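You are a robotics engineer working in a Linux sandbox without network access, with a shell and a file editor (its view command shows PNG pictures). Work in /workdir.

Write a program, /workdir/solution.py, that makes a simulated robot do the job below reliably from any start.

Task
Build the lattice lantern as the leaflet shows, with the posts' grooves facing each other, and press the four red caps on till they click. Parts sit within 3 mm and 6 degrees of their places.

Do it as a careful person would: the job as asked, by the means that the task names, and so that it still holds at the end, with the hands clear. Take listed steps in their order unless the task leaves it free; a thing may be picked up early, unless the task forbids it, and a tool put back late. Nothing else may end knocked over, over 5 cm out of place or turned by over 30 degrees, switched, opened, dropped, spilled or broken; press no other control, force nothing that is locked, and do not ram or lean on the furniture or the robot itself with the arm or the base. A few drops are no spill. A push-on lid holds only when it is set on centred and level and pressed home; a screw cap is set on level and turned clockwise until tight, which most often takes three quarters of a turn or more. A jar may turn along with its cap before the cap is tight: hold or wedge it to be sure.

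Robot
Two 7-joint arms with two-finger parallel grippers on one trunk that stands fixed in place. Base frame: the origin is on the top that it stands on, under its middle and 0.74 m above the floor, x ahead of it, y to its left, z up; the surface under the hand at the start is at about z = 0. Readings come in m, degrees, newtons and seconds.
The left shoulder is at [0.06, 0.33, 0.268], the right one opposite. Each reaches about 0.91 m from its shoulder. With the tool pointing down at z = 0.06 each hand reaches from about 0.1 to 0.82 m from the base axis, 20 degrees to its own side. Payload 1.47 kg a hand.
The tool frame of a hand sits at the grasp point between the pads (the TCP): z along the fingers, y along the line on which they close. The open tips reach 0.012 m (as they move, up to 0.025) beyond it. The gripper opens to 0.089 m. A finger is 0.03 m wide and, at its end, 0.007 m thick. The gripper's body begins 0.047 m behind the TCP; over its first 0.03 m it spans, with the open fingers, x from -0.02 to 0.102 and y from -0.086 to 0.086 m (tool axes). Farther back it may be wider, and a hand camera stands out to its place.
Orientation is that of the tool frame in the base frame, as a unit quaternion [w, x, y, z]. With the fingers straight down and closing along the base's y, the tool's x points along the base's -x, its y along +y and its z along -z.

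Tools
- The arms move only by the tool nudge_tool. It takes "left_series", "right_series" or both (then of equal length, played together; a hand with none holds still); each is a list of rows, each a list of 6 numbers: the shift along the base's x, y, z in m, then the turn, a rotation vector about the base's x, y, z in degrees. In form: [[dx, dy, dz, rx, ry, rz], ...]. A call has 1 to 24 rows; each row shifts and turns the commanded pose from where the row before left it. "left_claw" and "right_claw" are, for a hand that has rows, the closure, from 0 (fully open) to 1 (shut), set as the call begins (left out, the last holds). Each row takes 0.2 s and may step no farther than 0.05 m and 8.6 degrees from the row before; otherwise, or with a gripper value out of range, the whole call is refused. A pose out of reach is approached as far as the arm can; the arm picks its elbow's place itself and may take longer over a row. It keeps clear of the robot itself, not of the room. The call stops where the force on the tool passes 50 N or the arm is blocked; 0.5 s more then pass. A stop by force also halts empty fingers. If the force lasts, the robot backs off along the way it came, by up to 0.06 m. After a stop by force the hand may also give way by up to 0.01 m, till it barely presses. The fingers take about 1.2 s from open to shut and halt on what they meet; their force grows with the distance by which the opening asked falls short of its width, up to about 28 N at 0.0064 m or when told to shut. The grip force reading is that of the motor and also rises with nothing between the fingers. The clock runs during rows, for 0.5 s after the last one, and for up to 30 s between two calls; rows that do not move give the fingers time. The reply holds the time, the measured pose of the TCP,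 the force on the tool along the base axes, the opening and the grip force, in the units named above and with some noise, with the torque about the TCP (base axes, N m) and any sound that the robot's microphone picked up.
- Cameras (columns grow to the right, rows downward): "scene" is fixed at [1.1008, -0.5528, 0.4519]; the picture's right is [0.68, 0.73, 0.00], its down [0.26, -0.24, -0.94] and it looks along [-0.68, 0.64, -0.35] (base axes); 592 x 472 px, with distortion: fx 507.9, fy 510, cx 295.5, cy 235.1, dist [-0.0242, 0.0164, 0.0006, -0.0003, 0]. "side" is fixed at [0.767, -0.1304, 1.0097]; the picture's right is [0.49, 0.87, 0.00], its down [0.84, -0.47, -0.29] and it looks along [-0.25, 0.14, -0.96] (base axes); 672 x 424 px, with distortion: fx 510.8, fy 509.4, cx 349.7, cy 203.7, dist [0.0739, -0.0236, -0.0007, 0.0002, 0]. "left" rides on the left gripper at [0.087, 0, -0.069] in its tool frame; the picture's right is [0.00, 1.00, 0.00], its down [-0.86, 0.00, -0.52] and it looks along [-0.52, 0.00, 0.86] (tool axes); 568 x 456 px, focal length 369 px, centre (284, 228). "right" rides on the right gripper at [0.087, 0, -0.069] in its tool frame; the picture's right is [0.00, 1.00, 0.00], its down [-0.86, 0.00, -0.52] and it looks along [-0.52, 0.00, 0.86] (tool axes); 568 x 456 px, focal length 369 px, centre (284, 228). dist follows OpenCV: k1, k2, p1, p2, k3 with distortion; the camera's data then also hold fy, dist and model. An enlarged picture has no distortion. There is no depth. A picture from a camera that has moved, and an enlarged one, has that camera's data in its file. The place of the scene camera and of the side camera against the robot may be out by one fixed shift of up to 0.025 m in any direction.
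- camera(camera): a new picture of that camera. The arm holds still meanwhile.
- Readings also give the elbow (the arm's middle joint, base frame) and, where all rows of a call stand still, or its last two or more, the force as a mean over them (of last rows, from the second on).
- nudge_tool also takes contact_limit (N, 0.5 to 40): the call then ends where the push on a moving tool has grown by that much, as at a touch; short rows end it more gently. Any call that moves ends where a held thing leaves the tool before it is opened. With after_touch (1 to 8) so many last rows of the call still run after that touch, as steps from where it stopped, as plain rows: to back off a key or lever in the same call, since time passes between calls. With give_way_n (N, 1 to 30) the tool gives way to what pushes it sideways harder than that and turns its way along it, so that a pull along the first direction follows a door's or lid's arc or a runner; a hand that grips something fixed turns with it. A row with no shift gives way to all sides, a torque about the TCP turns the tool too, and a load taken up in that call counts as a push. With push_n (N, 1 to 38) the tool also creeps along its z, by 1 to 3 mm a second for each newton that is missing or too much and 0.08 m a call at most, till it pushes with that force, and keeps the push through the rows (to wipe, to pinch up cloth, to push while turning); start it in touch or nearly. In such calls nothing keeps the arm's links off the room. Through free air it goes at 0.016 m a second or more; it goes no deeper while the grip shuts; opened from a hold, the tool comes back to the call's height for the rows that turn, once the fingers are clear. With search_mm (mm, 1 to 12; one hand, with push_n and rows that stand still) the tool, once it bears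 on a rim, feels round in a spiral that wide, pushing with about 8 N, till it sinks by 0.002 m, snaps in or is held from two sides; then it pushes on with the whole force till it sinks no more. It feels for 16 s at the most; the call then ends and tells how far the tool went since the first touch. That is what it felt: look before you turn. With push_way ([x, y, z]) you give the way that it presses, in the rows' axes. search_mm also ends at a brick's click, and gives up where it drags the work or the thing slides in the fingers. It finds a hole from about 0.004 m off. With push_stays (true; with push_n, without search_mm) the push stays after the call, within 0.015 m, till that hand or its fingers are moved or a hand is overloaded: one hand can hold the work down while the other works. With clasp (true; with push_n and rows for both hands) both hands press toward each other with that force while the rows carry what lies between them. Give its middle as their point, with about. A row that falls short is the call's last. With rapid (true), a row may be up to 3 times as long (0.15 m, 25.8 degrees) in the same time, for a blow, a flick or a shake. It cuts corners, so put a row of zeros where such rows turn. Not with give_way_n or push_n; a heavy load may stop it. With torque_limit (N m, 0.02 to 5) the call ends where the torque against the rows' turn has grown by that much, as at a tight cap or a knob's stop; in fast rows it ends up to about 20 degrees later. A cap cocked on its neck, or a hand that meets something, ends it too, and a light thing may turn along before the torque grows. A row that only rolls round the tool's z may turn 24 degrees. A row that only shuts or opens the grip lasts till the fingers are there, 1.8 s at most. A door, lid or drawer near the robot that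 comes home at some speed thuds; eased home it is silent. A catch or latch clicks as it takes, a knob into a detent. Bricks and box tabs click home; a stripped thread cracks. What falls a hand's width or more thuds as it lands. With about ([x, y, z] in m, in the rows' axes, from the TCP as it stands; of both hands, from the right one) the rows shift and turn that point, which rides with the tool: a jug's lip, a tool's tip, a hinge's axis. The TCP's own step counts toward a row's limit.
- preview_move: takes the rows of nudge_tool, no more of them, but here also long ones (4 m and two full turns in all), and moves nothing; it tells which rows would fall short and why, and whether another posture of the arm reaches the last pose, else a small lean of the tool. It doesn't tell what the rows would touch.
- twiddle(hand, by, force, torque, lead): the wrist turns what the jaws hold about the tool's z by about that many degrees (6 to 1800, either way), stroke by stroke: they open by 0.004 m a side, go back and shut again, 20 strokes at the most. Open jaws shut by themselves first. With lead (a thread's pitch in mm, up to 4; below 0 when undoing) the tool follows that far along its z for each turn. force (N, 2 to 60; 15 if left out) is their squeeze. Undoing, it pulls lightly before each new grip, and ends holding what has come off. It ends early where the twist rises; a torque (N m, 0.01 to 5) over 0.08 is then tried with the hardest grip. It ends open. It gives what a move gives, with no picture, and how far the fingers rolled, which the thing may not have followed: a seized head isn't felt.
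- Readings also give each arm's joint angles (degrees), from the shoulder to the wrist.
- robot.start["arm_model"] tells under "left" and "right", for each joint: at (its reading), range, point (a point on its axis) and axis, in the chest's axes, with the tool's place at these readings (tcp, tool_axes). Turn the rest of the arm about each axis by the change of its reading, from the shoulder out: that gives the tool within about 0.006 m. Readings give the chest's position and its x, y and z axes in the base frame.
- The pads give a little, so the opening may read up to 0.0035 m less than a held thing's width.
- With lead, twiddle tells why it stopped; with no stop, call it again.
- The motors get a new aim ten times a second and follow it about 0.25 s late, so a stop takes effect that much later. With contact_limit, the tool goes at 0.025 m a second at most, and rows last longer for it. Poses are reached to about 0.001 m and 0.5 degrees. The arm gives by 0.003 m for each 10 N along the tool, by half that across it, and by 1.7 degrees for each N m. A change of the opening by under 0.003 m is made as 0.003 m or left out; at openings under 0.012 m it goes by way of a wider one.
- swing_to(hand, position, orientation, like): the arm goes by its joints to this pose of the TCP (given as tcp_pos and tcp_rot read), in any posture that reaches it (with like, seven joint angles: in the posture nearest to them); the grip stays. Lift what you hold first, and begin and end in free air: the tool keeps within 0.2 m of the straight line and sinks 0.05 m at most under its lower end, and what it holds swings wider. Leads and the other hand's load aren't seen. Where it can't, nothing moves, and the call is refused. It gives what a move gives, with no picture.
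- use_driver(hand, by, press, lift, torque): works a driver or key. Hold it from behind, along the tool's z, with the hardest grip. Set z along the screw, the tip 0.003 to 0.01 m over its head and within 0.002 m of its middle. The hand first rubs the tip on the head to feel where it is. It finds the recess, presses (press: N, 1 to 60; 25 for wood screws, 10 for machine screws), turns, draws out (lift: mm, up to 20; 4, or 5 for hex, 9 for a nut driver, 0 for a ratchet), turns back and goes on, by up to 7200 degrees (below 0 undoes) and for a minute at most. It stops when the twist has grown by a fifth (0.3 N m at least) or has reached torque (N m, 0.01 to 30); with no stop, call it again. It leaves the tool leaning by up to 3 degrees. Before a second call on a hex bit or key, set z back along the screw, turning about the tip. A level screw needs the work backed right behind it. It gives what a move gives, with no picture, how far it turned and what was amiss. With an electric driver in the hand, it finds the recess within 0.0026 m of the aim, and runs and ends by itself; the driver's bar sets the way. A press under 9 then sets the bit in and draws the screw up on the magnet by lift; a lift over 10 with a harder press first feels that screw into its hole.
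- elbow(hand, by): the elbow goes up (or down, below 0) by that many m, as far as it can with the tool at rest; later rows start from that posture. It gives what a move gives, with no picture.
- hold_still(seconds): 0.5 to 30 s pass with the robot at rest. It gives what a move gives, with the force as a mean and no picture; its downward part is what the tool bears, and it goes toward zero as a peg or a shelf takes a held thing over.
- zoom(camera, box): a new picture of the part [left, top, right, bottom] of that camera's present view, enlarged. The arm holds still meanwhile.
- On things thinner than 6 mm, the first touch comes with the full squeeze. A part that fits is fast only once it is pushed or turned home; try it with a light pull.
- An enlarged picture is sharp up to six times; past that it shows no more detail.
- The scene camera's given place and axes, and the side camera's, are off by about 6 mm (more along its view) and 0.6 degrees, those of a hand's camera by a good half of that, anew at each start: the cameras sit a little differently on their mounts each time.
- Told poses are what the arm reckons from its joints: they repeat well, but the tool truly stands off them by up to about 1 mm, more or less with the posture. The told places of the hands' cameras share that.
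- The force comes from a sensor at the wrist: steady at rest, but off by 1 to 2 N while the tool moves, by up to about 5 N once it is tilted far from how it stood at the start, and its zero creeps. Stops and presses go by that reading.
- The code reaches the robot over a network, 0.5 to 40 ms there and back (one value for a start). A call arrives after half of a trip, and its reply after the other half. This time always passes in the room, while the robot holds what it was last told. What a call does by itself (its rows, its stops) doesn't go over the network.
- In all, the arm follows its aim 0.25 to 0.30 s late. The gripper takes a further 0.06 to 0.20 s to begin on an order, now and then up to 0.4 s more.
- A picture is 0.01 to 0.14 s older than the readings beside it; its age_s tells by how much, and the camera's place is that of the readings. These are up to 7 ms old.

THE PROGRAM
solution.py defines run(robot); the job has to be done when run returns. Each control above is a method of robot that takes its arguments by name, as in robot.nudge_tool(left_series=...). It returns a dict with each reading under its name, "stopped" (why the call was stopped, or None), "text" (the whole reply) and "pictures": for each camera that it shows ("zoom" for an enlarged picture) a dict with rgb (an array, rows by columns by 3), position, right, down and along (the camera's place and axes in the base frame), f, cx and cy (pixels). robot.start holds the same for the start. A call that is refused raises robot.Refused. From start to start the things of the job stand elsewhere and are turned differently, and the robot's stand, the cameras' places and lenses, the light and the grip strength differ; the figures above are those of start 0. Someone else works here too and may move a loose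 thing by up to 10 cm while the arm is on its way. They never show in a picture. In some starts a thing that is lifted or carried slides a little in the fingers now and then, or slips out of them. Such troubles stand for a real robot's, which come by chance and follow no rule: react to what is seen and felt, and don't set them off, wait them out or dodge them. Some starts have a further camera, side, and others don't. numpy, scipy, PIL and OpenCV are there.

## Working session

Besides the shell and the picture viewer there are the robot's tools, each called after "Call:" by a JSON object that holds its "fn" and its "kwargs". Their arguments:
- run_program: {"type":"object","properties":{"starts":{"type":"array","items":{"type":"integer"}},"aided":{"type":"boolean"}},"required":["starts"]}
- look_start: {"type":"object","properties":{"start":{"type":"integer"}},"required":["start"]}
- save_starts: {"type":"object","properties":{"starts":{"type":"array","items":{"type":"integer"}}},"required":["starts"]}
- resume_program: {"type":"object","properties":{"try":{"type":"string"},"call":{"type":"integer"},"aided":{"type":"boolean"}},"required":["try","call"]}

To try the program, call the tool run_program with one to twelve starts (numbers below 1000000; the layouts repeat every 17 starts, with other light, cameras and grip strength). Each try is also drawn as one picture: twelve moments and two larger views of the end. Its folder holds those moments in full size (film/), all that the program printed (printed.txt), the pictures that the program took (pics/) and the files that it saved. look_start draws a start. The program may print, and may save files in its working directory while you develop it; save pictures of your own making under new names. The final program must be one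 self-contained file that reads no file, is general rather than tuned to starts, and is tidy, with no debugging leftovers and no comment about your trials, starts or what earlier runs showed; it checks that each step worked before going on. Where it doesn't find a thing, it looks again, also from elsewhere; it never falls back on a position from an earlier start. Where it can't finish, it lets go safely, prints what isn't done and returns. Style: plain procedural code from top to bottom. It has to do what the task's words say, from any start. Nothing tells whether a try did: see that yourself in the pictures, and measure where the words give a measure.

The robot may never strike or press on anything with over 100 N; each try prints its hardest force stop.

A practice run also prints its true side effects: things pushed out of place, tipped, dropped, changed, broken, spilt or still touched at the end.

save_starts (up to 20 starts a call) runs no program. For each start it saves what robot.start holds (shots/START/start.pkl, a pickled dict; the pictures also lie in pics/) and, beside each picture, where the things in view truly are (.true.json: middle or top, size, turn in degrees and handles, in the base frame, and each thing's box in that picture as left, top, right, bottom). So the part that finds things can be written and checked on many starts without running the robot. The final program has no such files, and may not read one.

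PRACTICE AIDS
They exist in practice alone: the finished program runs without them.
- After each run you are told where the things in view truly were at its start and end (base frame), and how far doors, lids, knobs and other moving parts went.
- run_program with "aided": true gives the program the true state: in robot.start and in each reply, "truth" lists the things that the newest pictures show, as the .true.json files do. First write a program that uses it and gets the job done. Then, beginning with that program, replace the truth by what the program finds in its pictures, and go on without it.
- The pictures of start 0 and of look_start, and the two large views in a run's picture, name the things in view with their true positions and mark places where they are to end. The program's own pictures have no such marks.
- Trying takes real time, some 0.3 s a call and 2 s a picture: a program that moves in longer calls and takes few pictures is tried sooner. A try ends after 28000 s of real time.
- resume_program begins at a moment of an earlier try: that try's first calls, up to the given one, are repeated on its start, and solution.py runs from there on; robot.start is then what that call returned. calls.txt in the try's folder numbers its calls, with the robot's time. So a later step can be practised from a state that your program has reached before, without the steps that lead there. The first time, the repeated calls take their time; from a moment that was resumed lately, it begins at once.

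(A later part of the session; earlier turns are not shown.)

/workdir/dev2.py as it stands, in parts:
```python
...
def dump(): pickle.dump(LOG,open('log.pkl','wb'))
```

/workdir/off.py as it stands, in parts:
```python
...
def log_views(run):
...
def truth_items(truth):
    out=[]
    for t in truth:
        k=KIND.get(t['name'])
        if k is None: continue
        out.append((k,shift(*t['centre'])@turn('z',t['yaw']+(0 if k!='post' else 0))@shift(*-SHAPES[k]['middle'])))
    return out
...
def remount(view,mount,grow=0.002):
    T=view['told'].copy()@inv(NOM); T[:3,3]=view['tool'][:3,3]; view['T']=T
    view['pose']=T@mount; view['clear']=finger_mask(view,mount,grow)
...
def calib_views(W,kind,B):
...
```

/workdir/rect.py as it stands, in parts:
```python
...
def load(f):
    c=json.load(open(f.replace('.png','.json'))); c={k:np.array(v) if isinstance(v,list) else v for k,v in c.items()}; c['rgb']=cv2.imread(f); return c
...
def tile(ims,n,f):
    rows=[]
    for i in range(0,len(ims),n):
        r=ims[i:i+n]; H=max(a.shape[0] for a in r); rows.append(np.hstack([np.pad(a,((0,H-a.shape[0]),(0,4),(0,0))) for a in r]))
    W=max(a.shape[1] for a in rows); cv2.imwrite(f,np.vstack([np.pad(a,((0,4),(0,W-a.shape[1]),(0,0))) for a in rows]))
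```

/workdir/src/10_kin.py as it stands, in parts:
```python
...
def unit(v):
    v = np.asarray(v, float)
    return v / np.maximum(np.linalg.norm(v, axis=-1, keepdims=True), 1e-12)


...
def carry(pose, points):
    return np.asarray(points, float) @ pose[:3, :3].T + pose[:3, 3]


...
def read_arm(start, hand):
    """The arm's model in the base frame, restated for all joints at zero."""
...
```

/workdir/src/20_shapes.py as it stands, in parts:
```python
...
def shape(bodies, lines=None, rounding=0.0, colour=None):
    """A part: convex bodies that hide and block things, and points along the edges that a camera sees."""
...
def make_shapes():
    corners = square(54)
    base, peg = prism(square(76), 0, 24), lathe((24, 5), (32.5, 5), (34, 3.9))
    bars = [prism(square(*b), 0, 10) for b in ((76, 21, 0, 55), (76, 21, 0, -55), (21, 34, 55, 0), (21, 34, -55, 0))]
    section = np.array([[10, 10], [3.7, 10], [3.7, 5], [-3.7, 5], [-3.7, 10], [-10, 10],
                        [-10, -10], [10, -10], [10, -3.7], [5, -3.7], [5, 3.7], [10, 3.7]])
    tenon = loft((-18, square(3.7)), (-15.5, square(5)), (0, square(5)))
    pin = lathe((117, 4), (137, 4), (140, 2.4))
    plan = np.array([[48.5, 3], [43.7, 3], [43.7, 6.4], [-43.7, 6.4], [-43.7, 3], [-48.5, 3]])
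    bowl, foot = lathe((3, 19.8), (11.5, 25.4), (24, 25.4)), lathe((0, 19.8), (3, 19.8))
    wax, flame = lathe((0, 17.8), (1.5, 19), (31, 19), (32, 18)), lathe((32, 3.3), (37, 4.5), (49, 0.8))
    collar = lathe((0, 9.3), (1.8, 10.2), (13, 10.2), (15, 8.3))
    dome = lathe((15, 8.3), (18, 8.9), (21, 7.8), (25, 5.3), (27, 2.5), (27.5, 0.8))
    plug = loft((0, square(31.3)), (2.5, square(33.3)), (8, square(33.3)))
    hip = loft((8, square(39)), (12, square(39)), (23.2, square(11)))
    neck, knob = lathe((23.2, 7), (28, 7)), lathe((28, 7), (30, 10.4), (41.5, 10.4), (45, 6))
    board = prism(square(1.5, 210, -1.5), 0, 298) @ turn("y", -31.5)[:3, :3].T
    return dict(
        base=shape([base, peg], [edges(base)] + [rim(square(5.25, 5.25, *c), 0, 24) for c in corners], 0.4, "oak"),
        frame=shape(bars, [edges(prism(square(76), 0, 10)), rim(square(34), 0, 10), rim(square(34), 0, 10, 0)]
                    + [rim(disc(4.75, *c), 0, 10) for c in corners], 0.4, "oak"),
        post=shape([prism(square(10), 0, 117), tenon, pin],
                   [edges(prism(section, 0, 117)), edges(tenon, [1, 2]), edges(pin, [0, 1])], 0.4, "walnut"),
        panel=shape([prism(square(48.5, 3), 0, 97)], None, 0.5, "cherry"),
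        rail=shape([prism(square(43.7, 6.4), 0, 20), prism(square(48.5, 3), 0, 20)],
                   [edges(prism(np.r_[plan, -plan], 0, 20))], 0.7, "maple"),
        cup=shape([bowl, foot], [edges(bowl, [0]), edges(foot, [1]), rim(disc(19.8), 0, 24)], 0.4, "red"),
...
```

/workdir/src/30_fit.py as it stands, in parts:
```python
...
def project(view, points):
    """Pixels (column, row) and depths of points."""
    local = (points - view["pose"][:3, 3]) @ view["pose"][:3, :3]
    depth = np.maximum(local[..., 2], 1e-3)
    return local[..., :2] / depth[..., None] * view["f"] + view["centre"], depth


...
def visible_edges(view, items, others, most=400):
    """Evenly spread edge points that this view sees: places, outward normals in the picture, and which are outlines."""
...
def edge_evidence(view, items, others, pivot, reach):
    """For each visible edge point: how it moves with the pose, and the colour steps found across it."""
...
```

```bash
cd /workdir && cat >> off.py <<'EOF'
def residuals(views,kind,pose,others=[],reach=7):
    """rows: local xyz (mm), outward normal local, offset mm, strength, outline"""
    out=[]
    for v in views:
        pts,px,nr,ol,_=visible_edges(v,[(kind,pose)],others)
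        e=edge_evidence(v,[(kind,pose)],others,pose,reach)
        if e is None: continue
        sl,st,off,ol,pix=e; k=(st/(1+(off*pix[:,None]/0.0015)**2)).argmax(1); r=np.arange(len(k))
        out.append(np.c_[carry(inv(pose),pts)*1e3,unit(sl[:,:3]),off[r,k]*pix*1e3,st[r,k],ol])
    return np.concatenate(out)
EOF
cat > /tmp/t5.py <<'EOF'
exec(open('/workdir/off.py').read())
for st in (17,24,29,30):
  V=log_views('runs/007_start%d'%st); tr=V[0]['truth']
  for h,kind in (('left','base'),('right','frame')):
    W=[v for v in V if v['hand']==h][2:]
    B=[i for i in truth_items(tr) if i[0]==kind][0][1]
    mount,B=calib_views(W,kind,B)
    R=residuals(W,kind,B); R=R[R[:,7]>0.1]
    top=R[:,2]>(20 if kind=='base' else 8); m=np.abs(R[:,:2]).max(1)
    f=lambda s:'%5.2f(%d)'%(np.median(R[s,6]),s.sum()) if s.any() else '-'
    bot=R[:,2]<1; rad=np.einsum('ij,ij->i',R[:,:2],R[:,3:5])>0
    print(st,kind,'outer top outline',f(top&(m>70)&(R[:,8]>0)),'crease',f(top&(m>70)&(R[:,8]==0)),'bottom',f(bot&(m>70)),'nz',R[bot&(m>70),5].mean().round(2),'hole outl',f(top&(m<70)&(m>40)&(R[:,8]>0)),'hole crease',f(top&(m<70)&(m>40)&(R[:,8]==0)),'holes radial+',f(top&(m<70)&(m>40)&rad),'radial-',f(top&(m<70)&(m>40)&~rad),'win',f(top&(m<40)&(R[:,8]>0)),f(top&(m<40)&(R[:,8]==0)),f(bot&(m<40)))
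EOF
python /tmp/t5.py
```

```text
17 base outer top outline -0.02(1119) crease  0.03(406) bottom -0.13(383) nz -0.09 hole outl  0.16(210) hole crease  0.16(209) holes radial+  0.16(211) radial-  0.15(208) win - - -
17 frame outer top outline  0.01(852) crease  0.14(255) bottom -0.24(251) nz -0.1 hole outl -0.02(105) hole crease -0.03(114) holes radial+  0.02(111) radial- -0.06(108) win -0.05(150)  0.04(342) -0.10(325)
24 base outer top outline -0.01(1118) crease  0.06(407) bottom -1.09(388) nz -0.07 hole outl  0.38(200) hole crease  0.36(218) holes radial+  0.28(212) radial-  0.44(206) win - - -
24 frame outer top outline -0.01(1194) crease  0.17(56) bottom -0.04(55) nz -0.35 hole outl  0.05(117) hole crease  0.04(125) holes radial+  0.05(126) radial-  0.02(116) win  0.01(243)  0.08(308) -0.18(295)
29 base outer top outline -0.00(1195) crease  0.08(361) bottom -0.57(336) nz -0.09 hole outl  0.11(205) hole crease  0.08(223) holes radial+  0.13(215) radial-  0.05(213) win - - -
29 frame outer top outline  0.01(812) crease  0.10(291) bottom -0.58(285) nz -0.09 hole outl -0.07(101) hole crease -0.10(115) holes radial+ -0.04(109) radial- -0.14(107) win -0.08(172)  0.01(314) -0.41(299)
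30 base outer top outline -0.00(1201) crease  0.11(358) bottom -0.01(335) nz -0.08 hole outl  0.20(179) hole crease  0.17(248) holes radial+  0.18(221) radial-  0.19(206) win - - -
30 frame outer top outline -0.02(1177) crease  0.16(56) bottom  0.10(56) nz -0.35 hole outl -0.03(115) hole crease -0.06(127) holes radial+ -0.00(123) radial- -0.06(119) win -0.04(243)  0.03(308) -0.20(294)
```

```bash
cd /workdir && sed -i 's/prism(square(76), 0, 24), lathe((24, 5), (32.5, 5), (34, 3.9))/prism(square(76), 0, 26), lathe((26, 5), (32.8, 5), (34, 3.9))/; s/rim(square(5.25, 5.25, \*c), 0, 24)/rim(square(5.2, 5.2, *c), 0, 26)/' src/20_shapes.py && cat > /tmp/t6.py <<'EOF'
exec(open('/workdir/off.py').read())
out={}
for st in (17,20,21,24,25,27,29,30):
  V=log_views('runs/007_start%d'%st); tr=V[0]['truth']
  for h,kind in (('left','base'),('right','frame')):
    W=[v for v in V if v['hand']==h]
    B=[i for i in truth_items(tr) if i[0]==kind][0][1]
    mount,B=calib_views(W[2:],kind,B)
    for v in W: remount(v,mount)
    out[st,h]=mount
    ms=[]
    for v in W:
        im=v['image']; L=np.log(im+4); g=(L[...,1]-L[...,0]>0.12)&(L[...,1]-L[...,2]>-0.1)&(v['clear']>0)
        ms.append(np.percentile(im[g],60,axis=0))
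    print(st,h,' '.join('%3d,%3d,%3d'%tuple(m) for m in ms))
pickle.dump(out,open('mounts007.pkl','wb'))
ims=[]
for st in (17,20,21,24,25,27,29,30):
  V=log_views('runs/007_start%d'%st)
  ims+=[cv2.resize(V[i]['image'][...,::-1].astype(np.uint8),None,fx=.62,fy=.62,interpolation=cv2.INTER_AREA) for i in (0,1,9,8)]
tile(ims[:16],4,'v/a.png'); tile(ims[16:],4,'v/b.png')
EOF
python /tmp/t6.py
```

```text
17 left  83,102,100  82,100, 98  86,105,103  86,105,103  96,116,114  95,116,114  94,115,113  94,115,114
17 right 108,130,128 112,133,131 109,130,128 110,132,130 127,152,149 108,129,127 109,131,129 105,126,124
20 left  89,104,102 104,121,120  90,105,102  96,113,111 115,134,132 113,132,129 107,125,123 110,128,127
20 right 119,146,148 106,129,131 120,146,148 114,140,142 123,151,152 114,140,141 111,136,137 124,151,154
21 left  95,110,107 110,129,126  98,115,112 109,128,125 104,122,120 116,135,132 105,123,121 123,145,143
21 right  99,120,119  99,119,118  95,114,114 100,121,120 102,123,123  91,110,109  92,111,110 101,122,121
24 left  85,101, 99  85,100, 98  85,101, 99  93,111,109 100,119,117  98,116,114  92,110,108  92,110,108
24 right 118,145,141 110,134,131 115,141,137 109,133,130 108,133,129 104,128,124 117,142,138 114,139,135
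25 left  91,107,106  95,112,111  93,110,108  91,108,106  99,116,115  98,115,114  96,113,112  95,112,111
25 right 112,136,135 102,123,121  94,114,113 104,126,125 103,126,124  93,112,111  93,112,111 101,123,121
27 left  66, 78, 74  78, 92, 87  75, 89, 84  78, 92, 88  72, 85, 81  84,100, 95  80, 95, 91  82, 98, 94
27 right 103,120,116  99,115,111 105,123,118 100,117,113 113,131,126  98,114,110 104,121,116 114,132,128
29 left  83,100, 99  93,112,111  94,114,112  93,112,111  87,105,104  85,103,101  90,109,108  94,114,113
29 right 115,141,140 100,123,121 107,133,131 110,135,133 108,133,131 113,139,138  98,120,118 105,129,128
30 left  81, 94, 93 104,123,122 112,132,132 106,125,124 106,125,124  83, 97, 96 106,125,125 115,137,136
30 right 120,143,144 103,123,123 105,126,127 115,137,138  97,116,117 107,128,129 113,135,136 106,127,128
```

View /workdir/v/a.png

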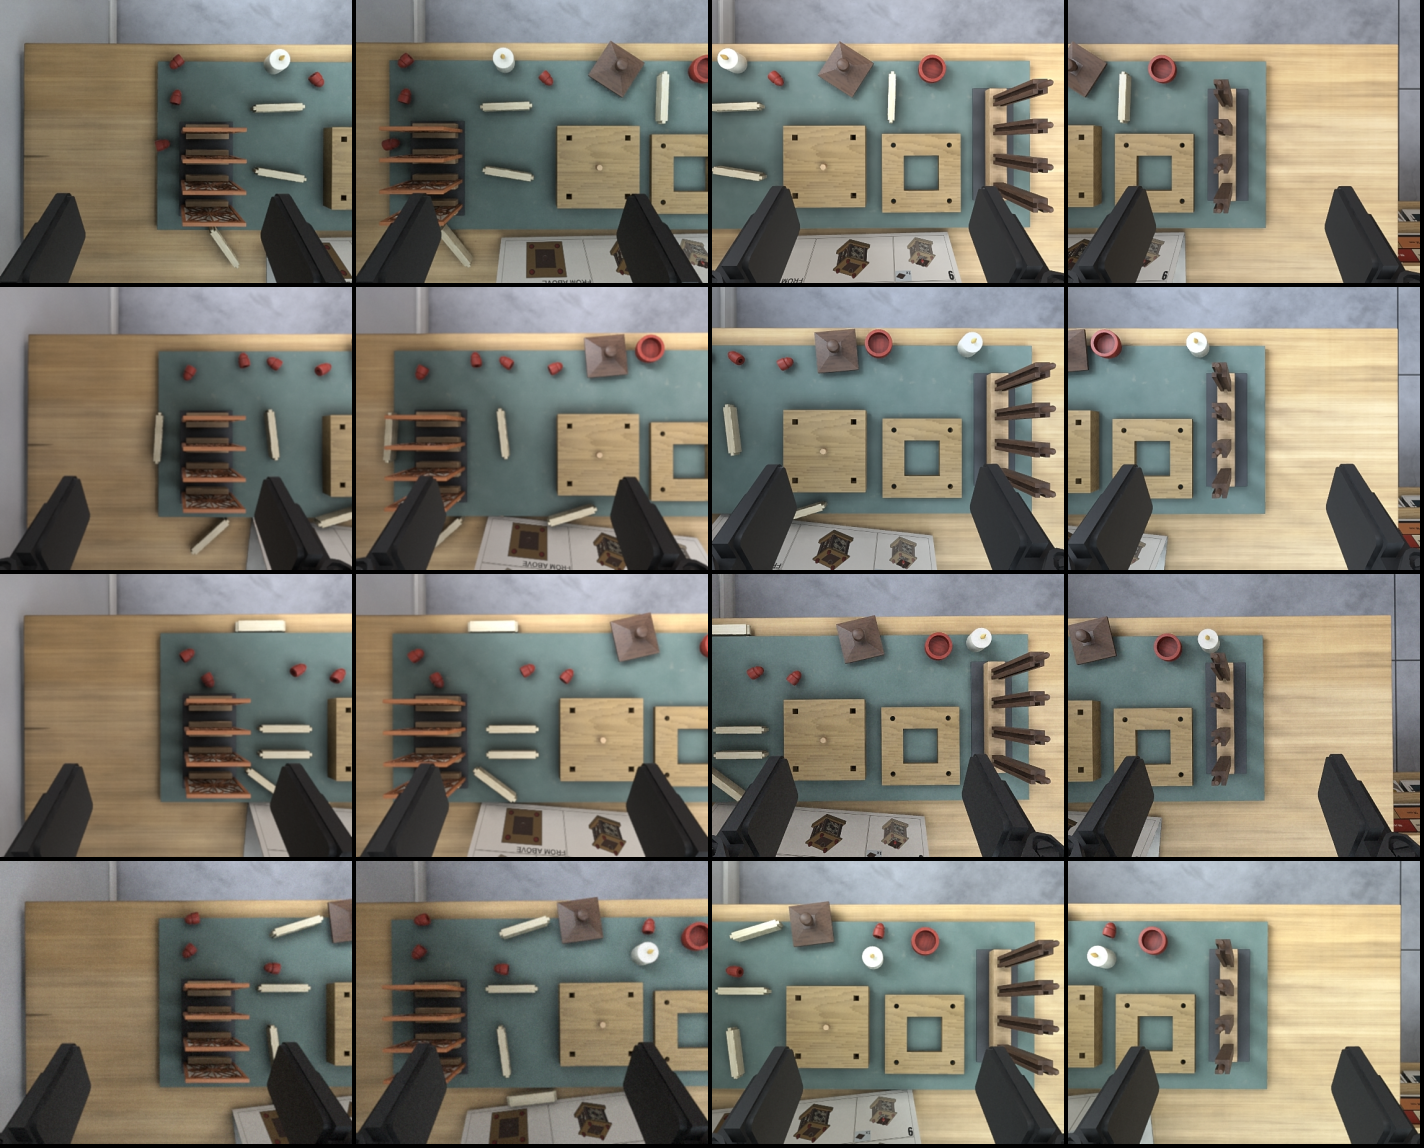

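View /workdir/v/b.png

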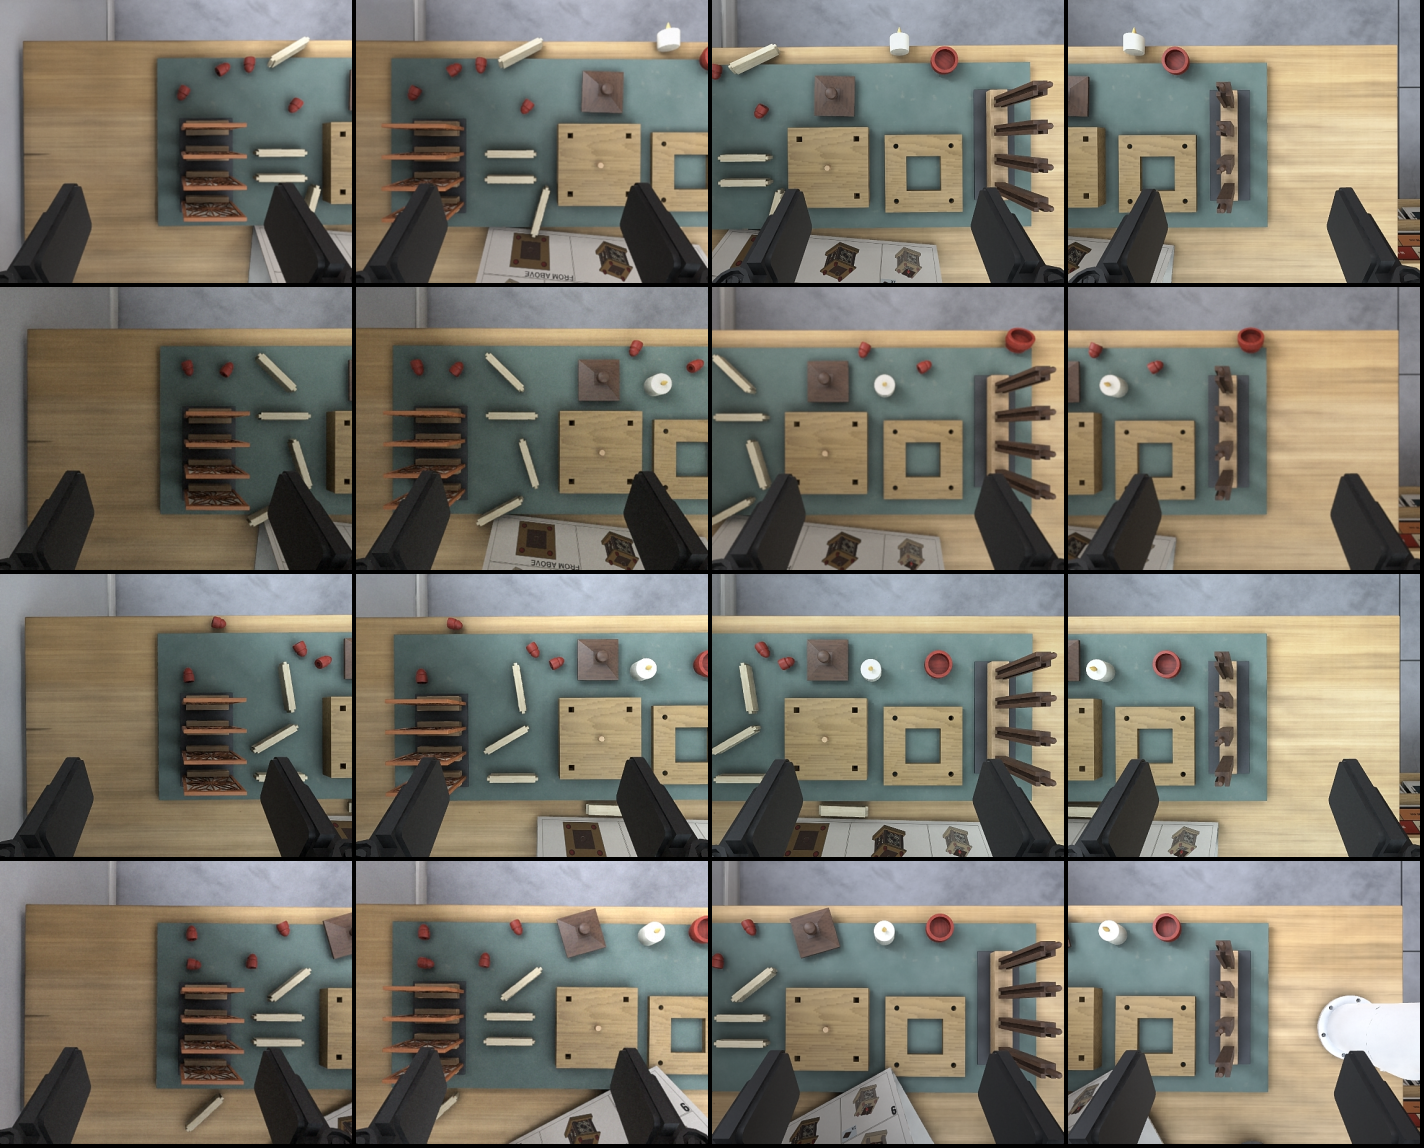

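```bash
cd /workdir && cat > /tmp/t7.py <<'EOF'
exec(open('/workdir/off.py').read())
M=pickle.load(open('mounts007.pkl','rb'))
S={}
for st in (17,20,21,24,25,27,29,30):
  V=log_views('runs/007_start%d'%st); tr=V[-1]['truth'] if len(V[-1]['truth'])>=len(V[0]['truth']) else V[0]['truth']
  for v in V:
    remount(v,M[st,v['hand']])
    tr=[t for t in v['truth'] if t['tilt']==0]; items=truth_items(tr)
    im=cv2.GaussianBlur(v['image'],(0,0),0.7); L=np.log(im+4); g=(L[...,1]-L[...,0]>0.10)&(L[...,1]-L[...,2]>-0.1)&(v['clear']>0)
    F=np.stack([L[...,0]-L[...,1],L[...,2]-L[...,1],L.mean(2)],2); ref=np.median(F[g],axis=0); F=F-ref
    S.setdefault('mat',[]).append(F[g][::200]); S.setdefault('ref',[]).append(ref[None])
    for it in items:
        k,P=it; pts=carry(P,SHAPES[k]['skin']); 
        m=np.zeros(im.shape[:2],np.uint8)
        for b in SHAPES[k]['bodies'][:4 if k=='frame' else 1]:
            px=project(v,carry(P,b.reshape(-1,3)))[0]
            if np.abs(px).max()<3000: cv2.fillConvexPoly(m,cv2.convexHull(px.astype(np.int32)),1)
        m=cv2.erode(m,np.ones((5,5),np.uint8))*(v['clear']>0)
        for o in items:
            if o is not it and o[0] in('post','panel'):
                px=project(v,carry(o[1],SHAPES[o[0]]['corners']))[0]
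                if np.abs(px).max()<3000: cv2.fillConvexPoly(m,cv2.convexHull(px.astype(np.int32)),0)
        f=F[m>0]
        if len(f): S.setdefault(k,[]).append(f[np.random.choice(len(f),min(len(f),60))])
S={k:np.concatenate(v) for k,v in S.items()}
for k,v in S.items(): print(k,len(v),np.percentile(v,[5,50,95],axis=0).T.round(2).tolist())
cols=dict(mat=(0,160,0),base=(0,200,255),frame=(0,200,255),cup=(0,0,255),candle=(255,0,0),post=(80,80,80),panel=(0,110,255),rail=(255,0,255))
A=np.full((700,900,3),255,np.uint8);B=A.copy()
for k,c in cols.items():
    for f in S[k][np.random.choice(len(S[k]),1500)]:
        cv2.circle(A,(int(100+f[0]*500),int(200-f[1]*650)),1,c,-1); cv2.circle(B,(int(100+f[0]*500),int(280-f[2]*200)),1,c,-1)
for x in np.arange(0,1.6,.2):
    for I in (A,B): cv2.putText(I,'%.1f'%x,(int(100+x*500),690),0,.4,(0,0,0))
for y in np.arange(-.7,.3,.1): cv2.putText(A,'%.1f'%y,(0,int(200-y*650)),0,.4,(0,0,0))
for y in np.arange(-2,1.4,.25): cv2.putText(B,'%.2f'%y,(0,int(280-y*200)),0,.4,(0,0,0))
tile([A,B],2,'v/a.png')
EOF
python /tmp/t7.py
```

```text
mat 52144 [[-0.02, 0.0, 0.03], [-0.02, 0.0, 0.01], [-0.4, -0.0, 0.29]]
ref 128 [[-0.19, -0.17, -0.14], [-0.05, -0.01, 0.01], [4.47, 4.69, 4.87]]
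base 7680 [[0.28, 0.3, 0.34], [-0.34, -0.26, -0.21], [-0.55, 0.22, 0.42]]
candle 4093 [[0.12, 0.16, 0.21], [-0.12, -0.01, 0.03], [-0.09, 0.69, 0.96]]
panel 4962 [[0.35, 0.55, 0.63], [-0.4, -0.29, -0.14], [-0.99, -0.31, 0.23]]
rail 13059 [[0.18, 0.21, 0.24], [-0.18, -0.12, -0.08], [-0.33, 0.5, 0.77]]
cup 3731 [[0.69, 0.87, 1.09], [-0.15, -0.07, -0.0], [-1.11, -0.34, 0.11]]
frame 7200 [[0.28, 0.3, 0.31], [-0.29, -0.25, -0.21], [-0.07, 0.29, 0.5]]
post 13600 [[0.31, 0.39, 0.46], [-0.24, -0.15, -0.07], [-1.72, -0.66, -0.28]]
```

View /workdir/v/a.png

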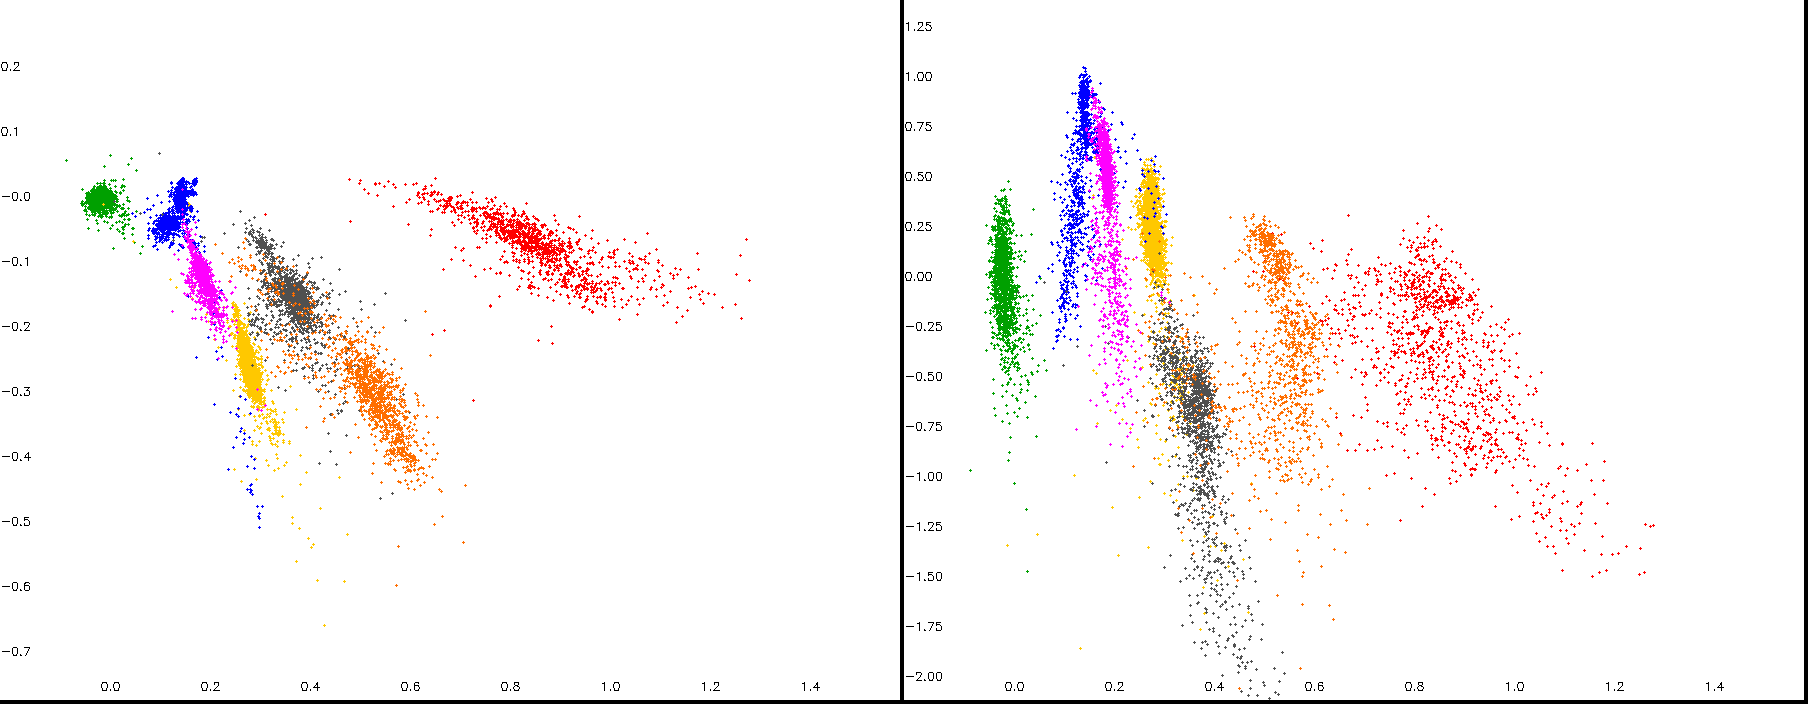

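```bash
cd /workdir && cat > /tmp/t8.py <<'EOF'
exec(open('/workdir/off.py').read())
COLOURS = dict(
    mat=((0.0, 0.0, 0.3), (0.02, 0.0, -0.8), 0.06),
    white=((0.17, 0.01, 1.0), (0.135, -0.04, -0.2), 0.045),
    maple=((0.19, -0.08, 0.9), (0.22, -0.15, -0.3), 0.055),
    oak=((0.285, -0.23, 0.6), (0.33, -0.33, -0.6), 0.06),
    walnut=((0.31, -0.07, -0.2), (0.44, -0.19, -1.3), 0.08),
    cherry=((0.51, -0.25, 0.3), (0.59, -0.36, -0.9), 0.09),
    red=((0.7, -0.02, 0.1), (1.15, -0.14, -1.2), 0.17))
def tones(image):
    light=np.log(cv2.GaussianBlur(image,(0,0),0.9)+4)
    return light@np.float32([[1,0,1/3],[-1,-1,1/3],[0,1,1/3]])
def likeness(F,name):
    a,b,w=COLOURS[name]; sc=np.float32([1,1,0.07])/w
    a=np.float32(a)*sc; d=np.float32(b)*sc-a; G=F*sc-a
    t=np.clip(G@d/(d@d),0,1); e=((G-t[...,None]*d)**2).sum(2)
    return 1/(1+e**3)
pal=dict(mat=(0,90,0),white=(255,255,255),maple=(255,0,255),oak=(0,140,170),walnut=(255,120,0),cherry=(0,255,0),red=(0,0,255))
ims=[]
for st in (17,20,24,25,27,30):
  V=log_views('runs/007_start%d'%st)
  for i in (0,1,9):
    F=tones(V[i]['image']); g=(F[...,0]<-0.1)&(F[...,1]<0.1); F=F-np.median(F[g],axis=0)
    t=time.time(); im=sum(likeness(F,k)[...,None]*np.array(c) for k,c in pal.items()); 
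    ims.append(cv2.resize(np.clip(im,0,255).astype(np.uint8),None,fx=.85,fy=.85,interpolation=cv2.INTER_AREA)[:330])
print(time.time()-t)
tile(ims,3,'v/a.png')
EOF
python /tmp/t8.py
```

```text
0.07490777969360352
```

View /workdir/v/a.png

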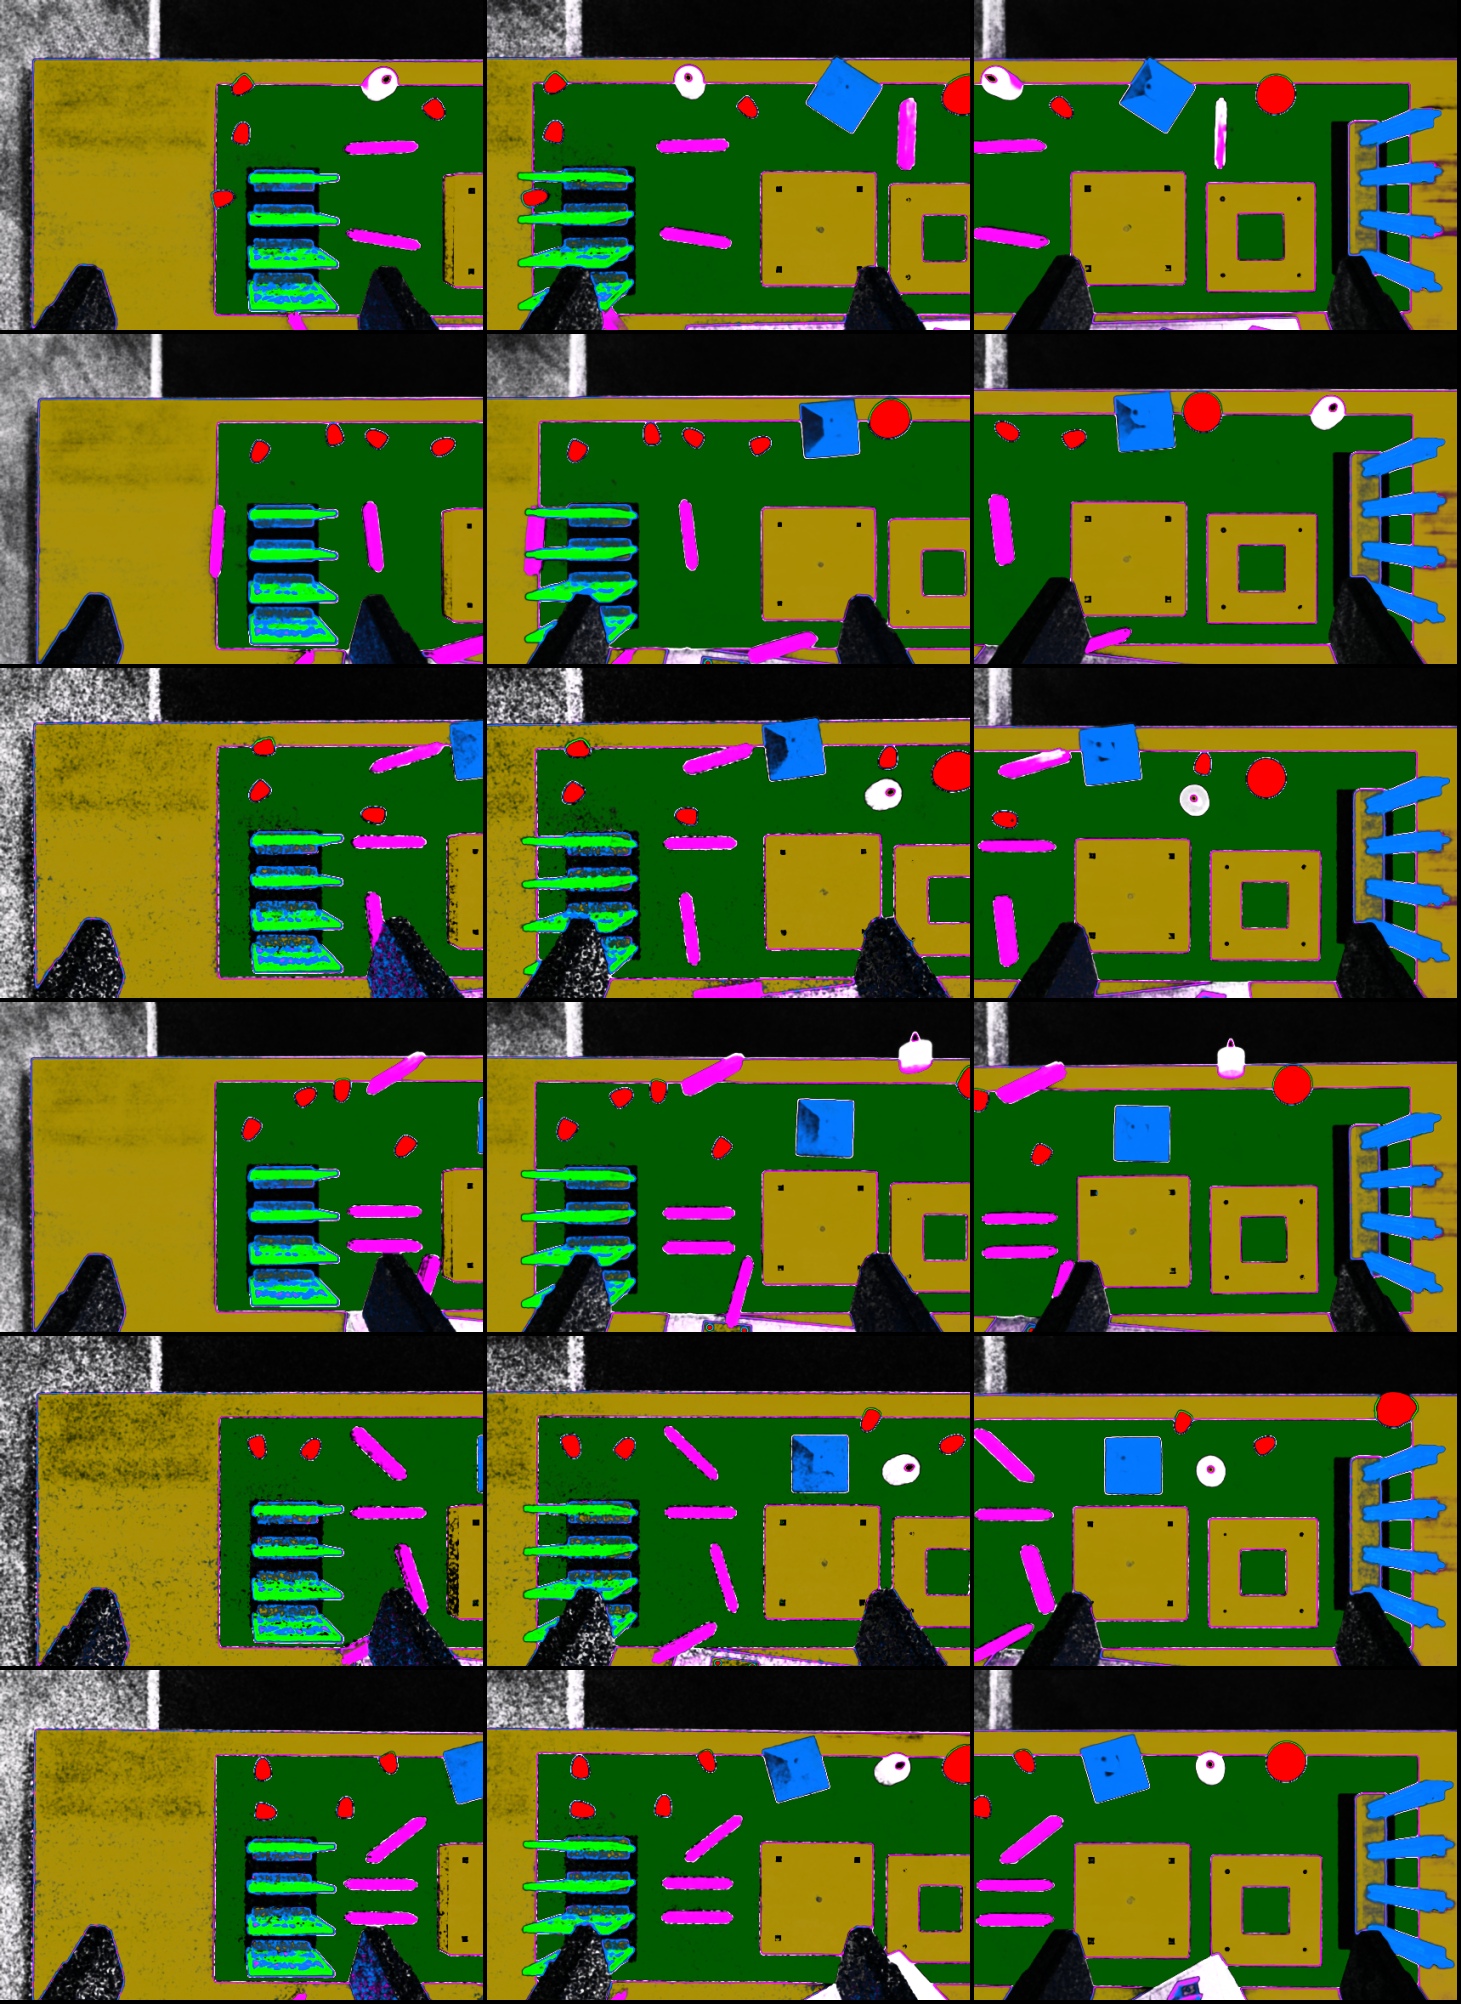

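```bash
cd /workdir && cat > /tmp/t9.py <<'EOF'
exec(open('/workdir/off.py').read())
for s in range(17):
    st=pickle.load(open('shots/%d/start.pkl'%s,'rb'))
    p=st['pictures']; c=p['scene']
    print(s,list(p),c['rgb'].shape,c['position'],round(c['f']),c.get('dist'),c.get('model'),'L',st['left_tcp_pos'],'R',st['right_tcp_pos'],st['left_joint angles'][:3],st['right_joint angles'][:3],st['chest position'])
a=read_arm(st,'left'); print(a['range'],a['point'],a['axis'],a['tool'],sep='\n')
print(read_arm(st,'right')['point'][0])
EOF
python /tmp/t9.py
```

```text
0 ['scene', 'right', 'left', 'side'] (472, 592, 3) [ 1.1  -0.55  0.45] 508 [-0.02  0.02  0.   -0.    0.  ] radial L [0.4012, 0.2309, 0.2812] R [0.4547, -0.0872, 0.2806] [81.0, -41.6, -49.0] [26.1, -2.8, 5.4] [0.0001, -0.0, 0.2682]
1 ['scene', 'right', 'left', 'side'] (472, 592, 3) [1.08 0.61 0.49] 503 [-0.02  0.02  0.   -0.    0.  ] radial L [0.3961, 0.2395, 0.2852] R [0.434, -0.3301, 0.2851] [52.5, -30.3, -30.3] [80.9, -51.0, -56.8] [0.0, -0.0, 0.2679]
2 ['scene', 'right', 'left', 'side'] (472, 592, 3) [ 1.07 -0.63  0.34] 545 [-0.02  0.02  0.   -0.    0.  ] radial L [0.4702, 0.3334, 0.2586] R [0.4335, -0.3296, 0.2582] [79.6, -38.2, -64.5] [68.7, -39.3, -54.9] [-0.0, -0.0, 0.2679]
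3 ['scene', 'right', 'left', 'side'] (472, 592, 3) [ 1.31 -0.89  0.45] 613 [-0.02  0.02  0.   -0.    0.  ] radial L [0.3429, 0.1884, 0.3448] R [0.3852, -0.0699, 0.3612] [48.3, -32.9, -15.6] [37.0, -11.8, 1.4] [-0.0002, 0.0, 0.2681]
4 ['scene', 'right', 'left', 'side'] (472, 592, 3) [ 1.08 -0.63  0.32] 539 [-0.02  0.02  0.   -0.    0.  ] radial L [0.3742, 0.272, 0.3465] R [0.3833, -0.0793, 0.3185] [76.6, -48.3, -41.2] [42.9, -13.7, -4.5] [-0.0, 0.0001, 0.2679]
5 ['scene', 'right', 'left', 'side'] (472, 592, 3) [ 0.13 -0.68  0.53] 593 [-0.02  0.02  0.   -0.    0.  ] radial L [0.3431, 0.1882, 0.3638] R [0.6652, -0.33, 0.2159] [46.7, -32.0, -14.1] [36.6, 37.4, -52.3] [0.0001, 0.0002, 0.2681]
6 ['scene', 'right', 'left', 'side'] (472, 592, 3) [ 1.01 -0.67  0.45] 560 [-0.02  0.02  0.   -0.    0.  ] radial L [0.391, 0.2476, 0.2779] R [0.3855, -0.0696, 0.3418] [70.3, -39.7, -43.4] [38.0, -12.0, 0.6] [-0.0001, -0.0001, 0.268]
7 ['scene', 'right', 'left', 'side'] (472, 592, 3) [ 1.04 -0.7   0.49] 501 [-0.02  0.02  0.   -0.    0.  ] radial L [0.3696, 0.1295, 0.3659] R [0.4225, -0.1888, 0.2642] [44.0, -21.1, -8.7] [66.1, -22.2, -39.1] [-0.0, -0.0001, 0.2681]
8 ['scene', 'right', 'left', 'side'] (472, 592, 3) [ 0.95 -0.62  0.5 ] 547 [-0.02  0.02  0.   -0.    0.  ] radial L [0.442, 0.3113, 0.2562] R [0.4338, -0.3305, 0.2558] [57.0, -27.2, -46.4] [76.4, -46.9, -58.4] [0.0, -0.0, 0.2678]
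9 ['scene', 'right', 'left', 'side'] (472, 592, 3) [ 1.02 -0.62  0.42] 516 [-0.02  0.02  0.   -0.    0.  ] radial L [0.4019, 0.23, 0.3102] R [0.3844, -0.0765, 0.3275] [76.5, -37.9, -44.8] [42.7, -13.1, -4.1] [0.0, -0.0001, 0.2681]
10 ['scene', 'right', 'left', 'side'] (472, 592, 3) [1.12 0.57 0.43] 532 [-0.02  0.02  0.   -0.    0.  ] radial L [0.4092, 0.2167, 0.2877] R [0.4482, -0.1149, 0.2793] [82.5, -38.0, -49.6] [35.7, -6.6, -6.4] [0.0001, 0.0001, 0.268]
11 ['scene', 'right', 'left', 'side'] (472, 592, 3) [ 0.83 -0.83  0.46] 596 [-0.02  0.02  0.   -0.    0.  ] radial L [0.3838, 0.2592, 0.3273] R [0.3814, -0.0886, 0.2915] [81.3, -48.8, -44.8] [44.0, -14.9, -6.3] [-0.0, -0.0001, 0.2678]
12 ['scene', 'right', 'left', 'side'] (472, 592, 3) [ 1.04 -0.49  0.4 ] 531 [-0.02  0.02  0.   -0.    0.  ] radial L [0.4063, 0.3831, 0.2568] R [0.4616, -0.0278, 0.2634] [-24.8, -25.2, 13.8] [21.0, 5.3, 16.7] [-0.0, 0.0, 0.2679]
13 ['scene', 'right', 'left', 'side'] (472, 592, 3) [ 0.97 -0.68  0.38] 440 [-0.02  0.02  0.   -0.    0.  ] radial L [0.4096, 0.215, 0.3287] R [0.5494, -0.3294, 0.3285] [50.3, -24.4, -25.8] [106.0, -36.6, -80.8] [-0.0002, -0.0, 0.2679]
14 ['scene', 'right', 'left', 'side'] (472, 592, 3) [ 0.94 -0.71  0.4 ] 535 [-0.02  0.02  0.   -0.    0.  ] radial L [0.5073, 0.3929, 0.3043] R [0.3814, -0.0893, 0.3343] [66.3, 60.2, -114.6] [45.6, -15.2, -7.6] [0.0001, -0.0, 0.268]
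15 ['scene', 'right', 'left', 'side'] (472, 592, 3) [ 0.94 -0.51  0.48] 521 [-0.02  0.02  0.   -0.    0.  ] radial L [0.3581, 0.389, 0.3437] R [0.3894, 0.0435, 0.2974] [55.4, -52.1, -39.7] [44.0, 3.7, 4.8] [0.0, -0.0, 0.268]
16 ['scene', 'right', 'left', 'side'] (472, 592, 3) [ 0.87 -0.57  0.51] 519 [-0.02  0.02  0.   -0.    0.  ] radial L [0.4082, 0.4991, 0.3632] R [0.463, 0.0181, 0.3516] [-35.6, -17.6, 7.9] [33.7, 11.5, 8.3] [0.0001, -0.0001, 0.2681]
[[-175.  175.]
 [-116.  118.]
 [-175.  175.]
 [  -3.  181.]
 [-175.  175.]
 [ -95.  178.]
 [-175.  175.]]
[[ 0.06  0.33  0.27]
 [ 0.06  0.33  0.27]
 [ 0.06  0.33  0.56]
 [ 0.11  0.33  0.56]
 [ 0.04  0.33  0.9 ]
 [ 0.04  0.33  0.9 ]
 [-0.04  0.33  1.  ]]
[[ 0.  0. -1.]
 [ 0.  1. -0.]
 [ 0.  0. -1.]
 [ 0.  1. -0.]
 [ 0. -0. -1.]
 [ 0.  1. -0.]
 [ 0. -0. -1.]]
[[-1.   -0.   -0.   -0.04]
 [ 0.   -1.    0.    0.33]
 [-0.    0.    1.    1.15]
 [ 0.    0.    0.    1.  ]]
[ 0.06 -0.33  0.27]
```

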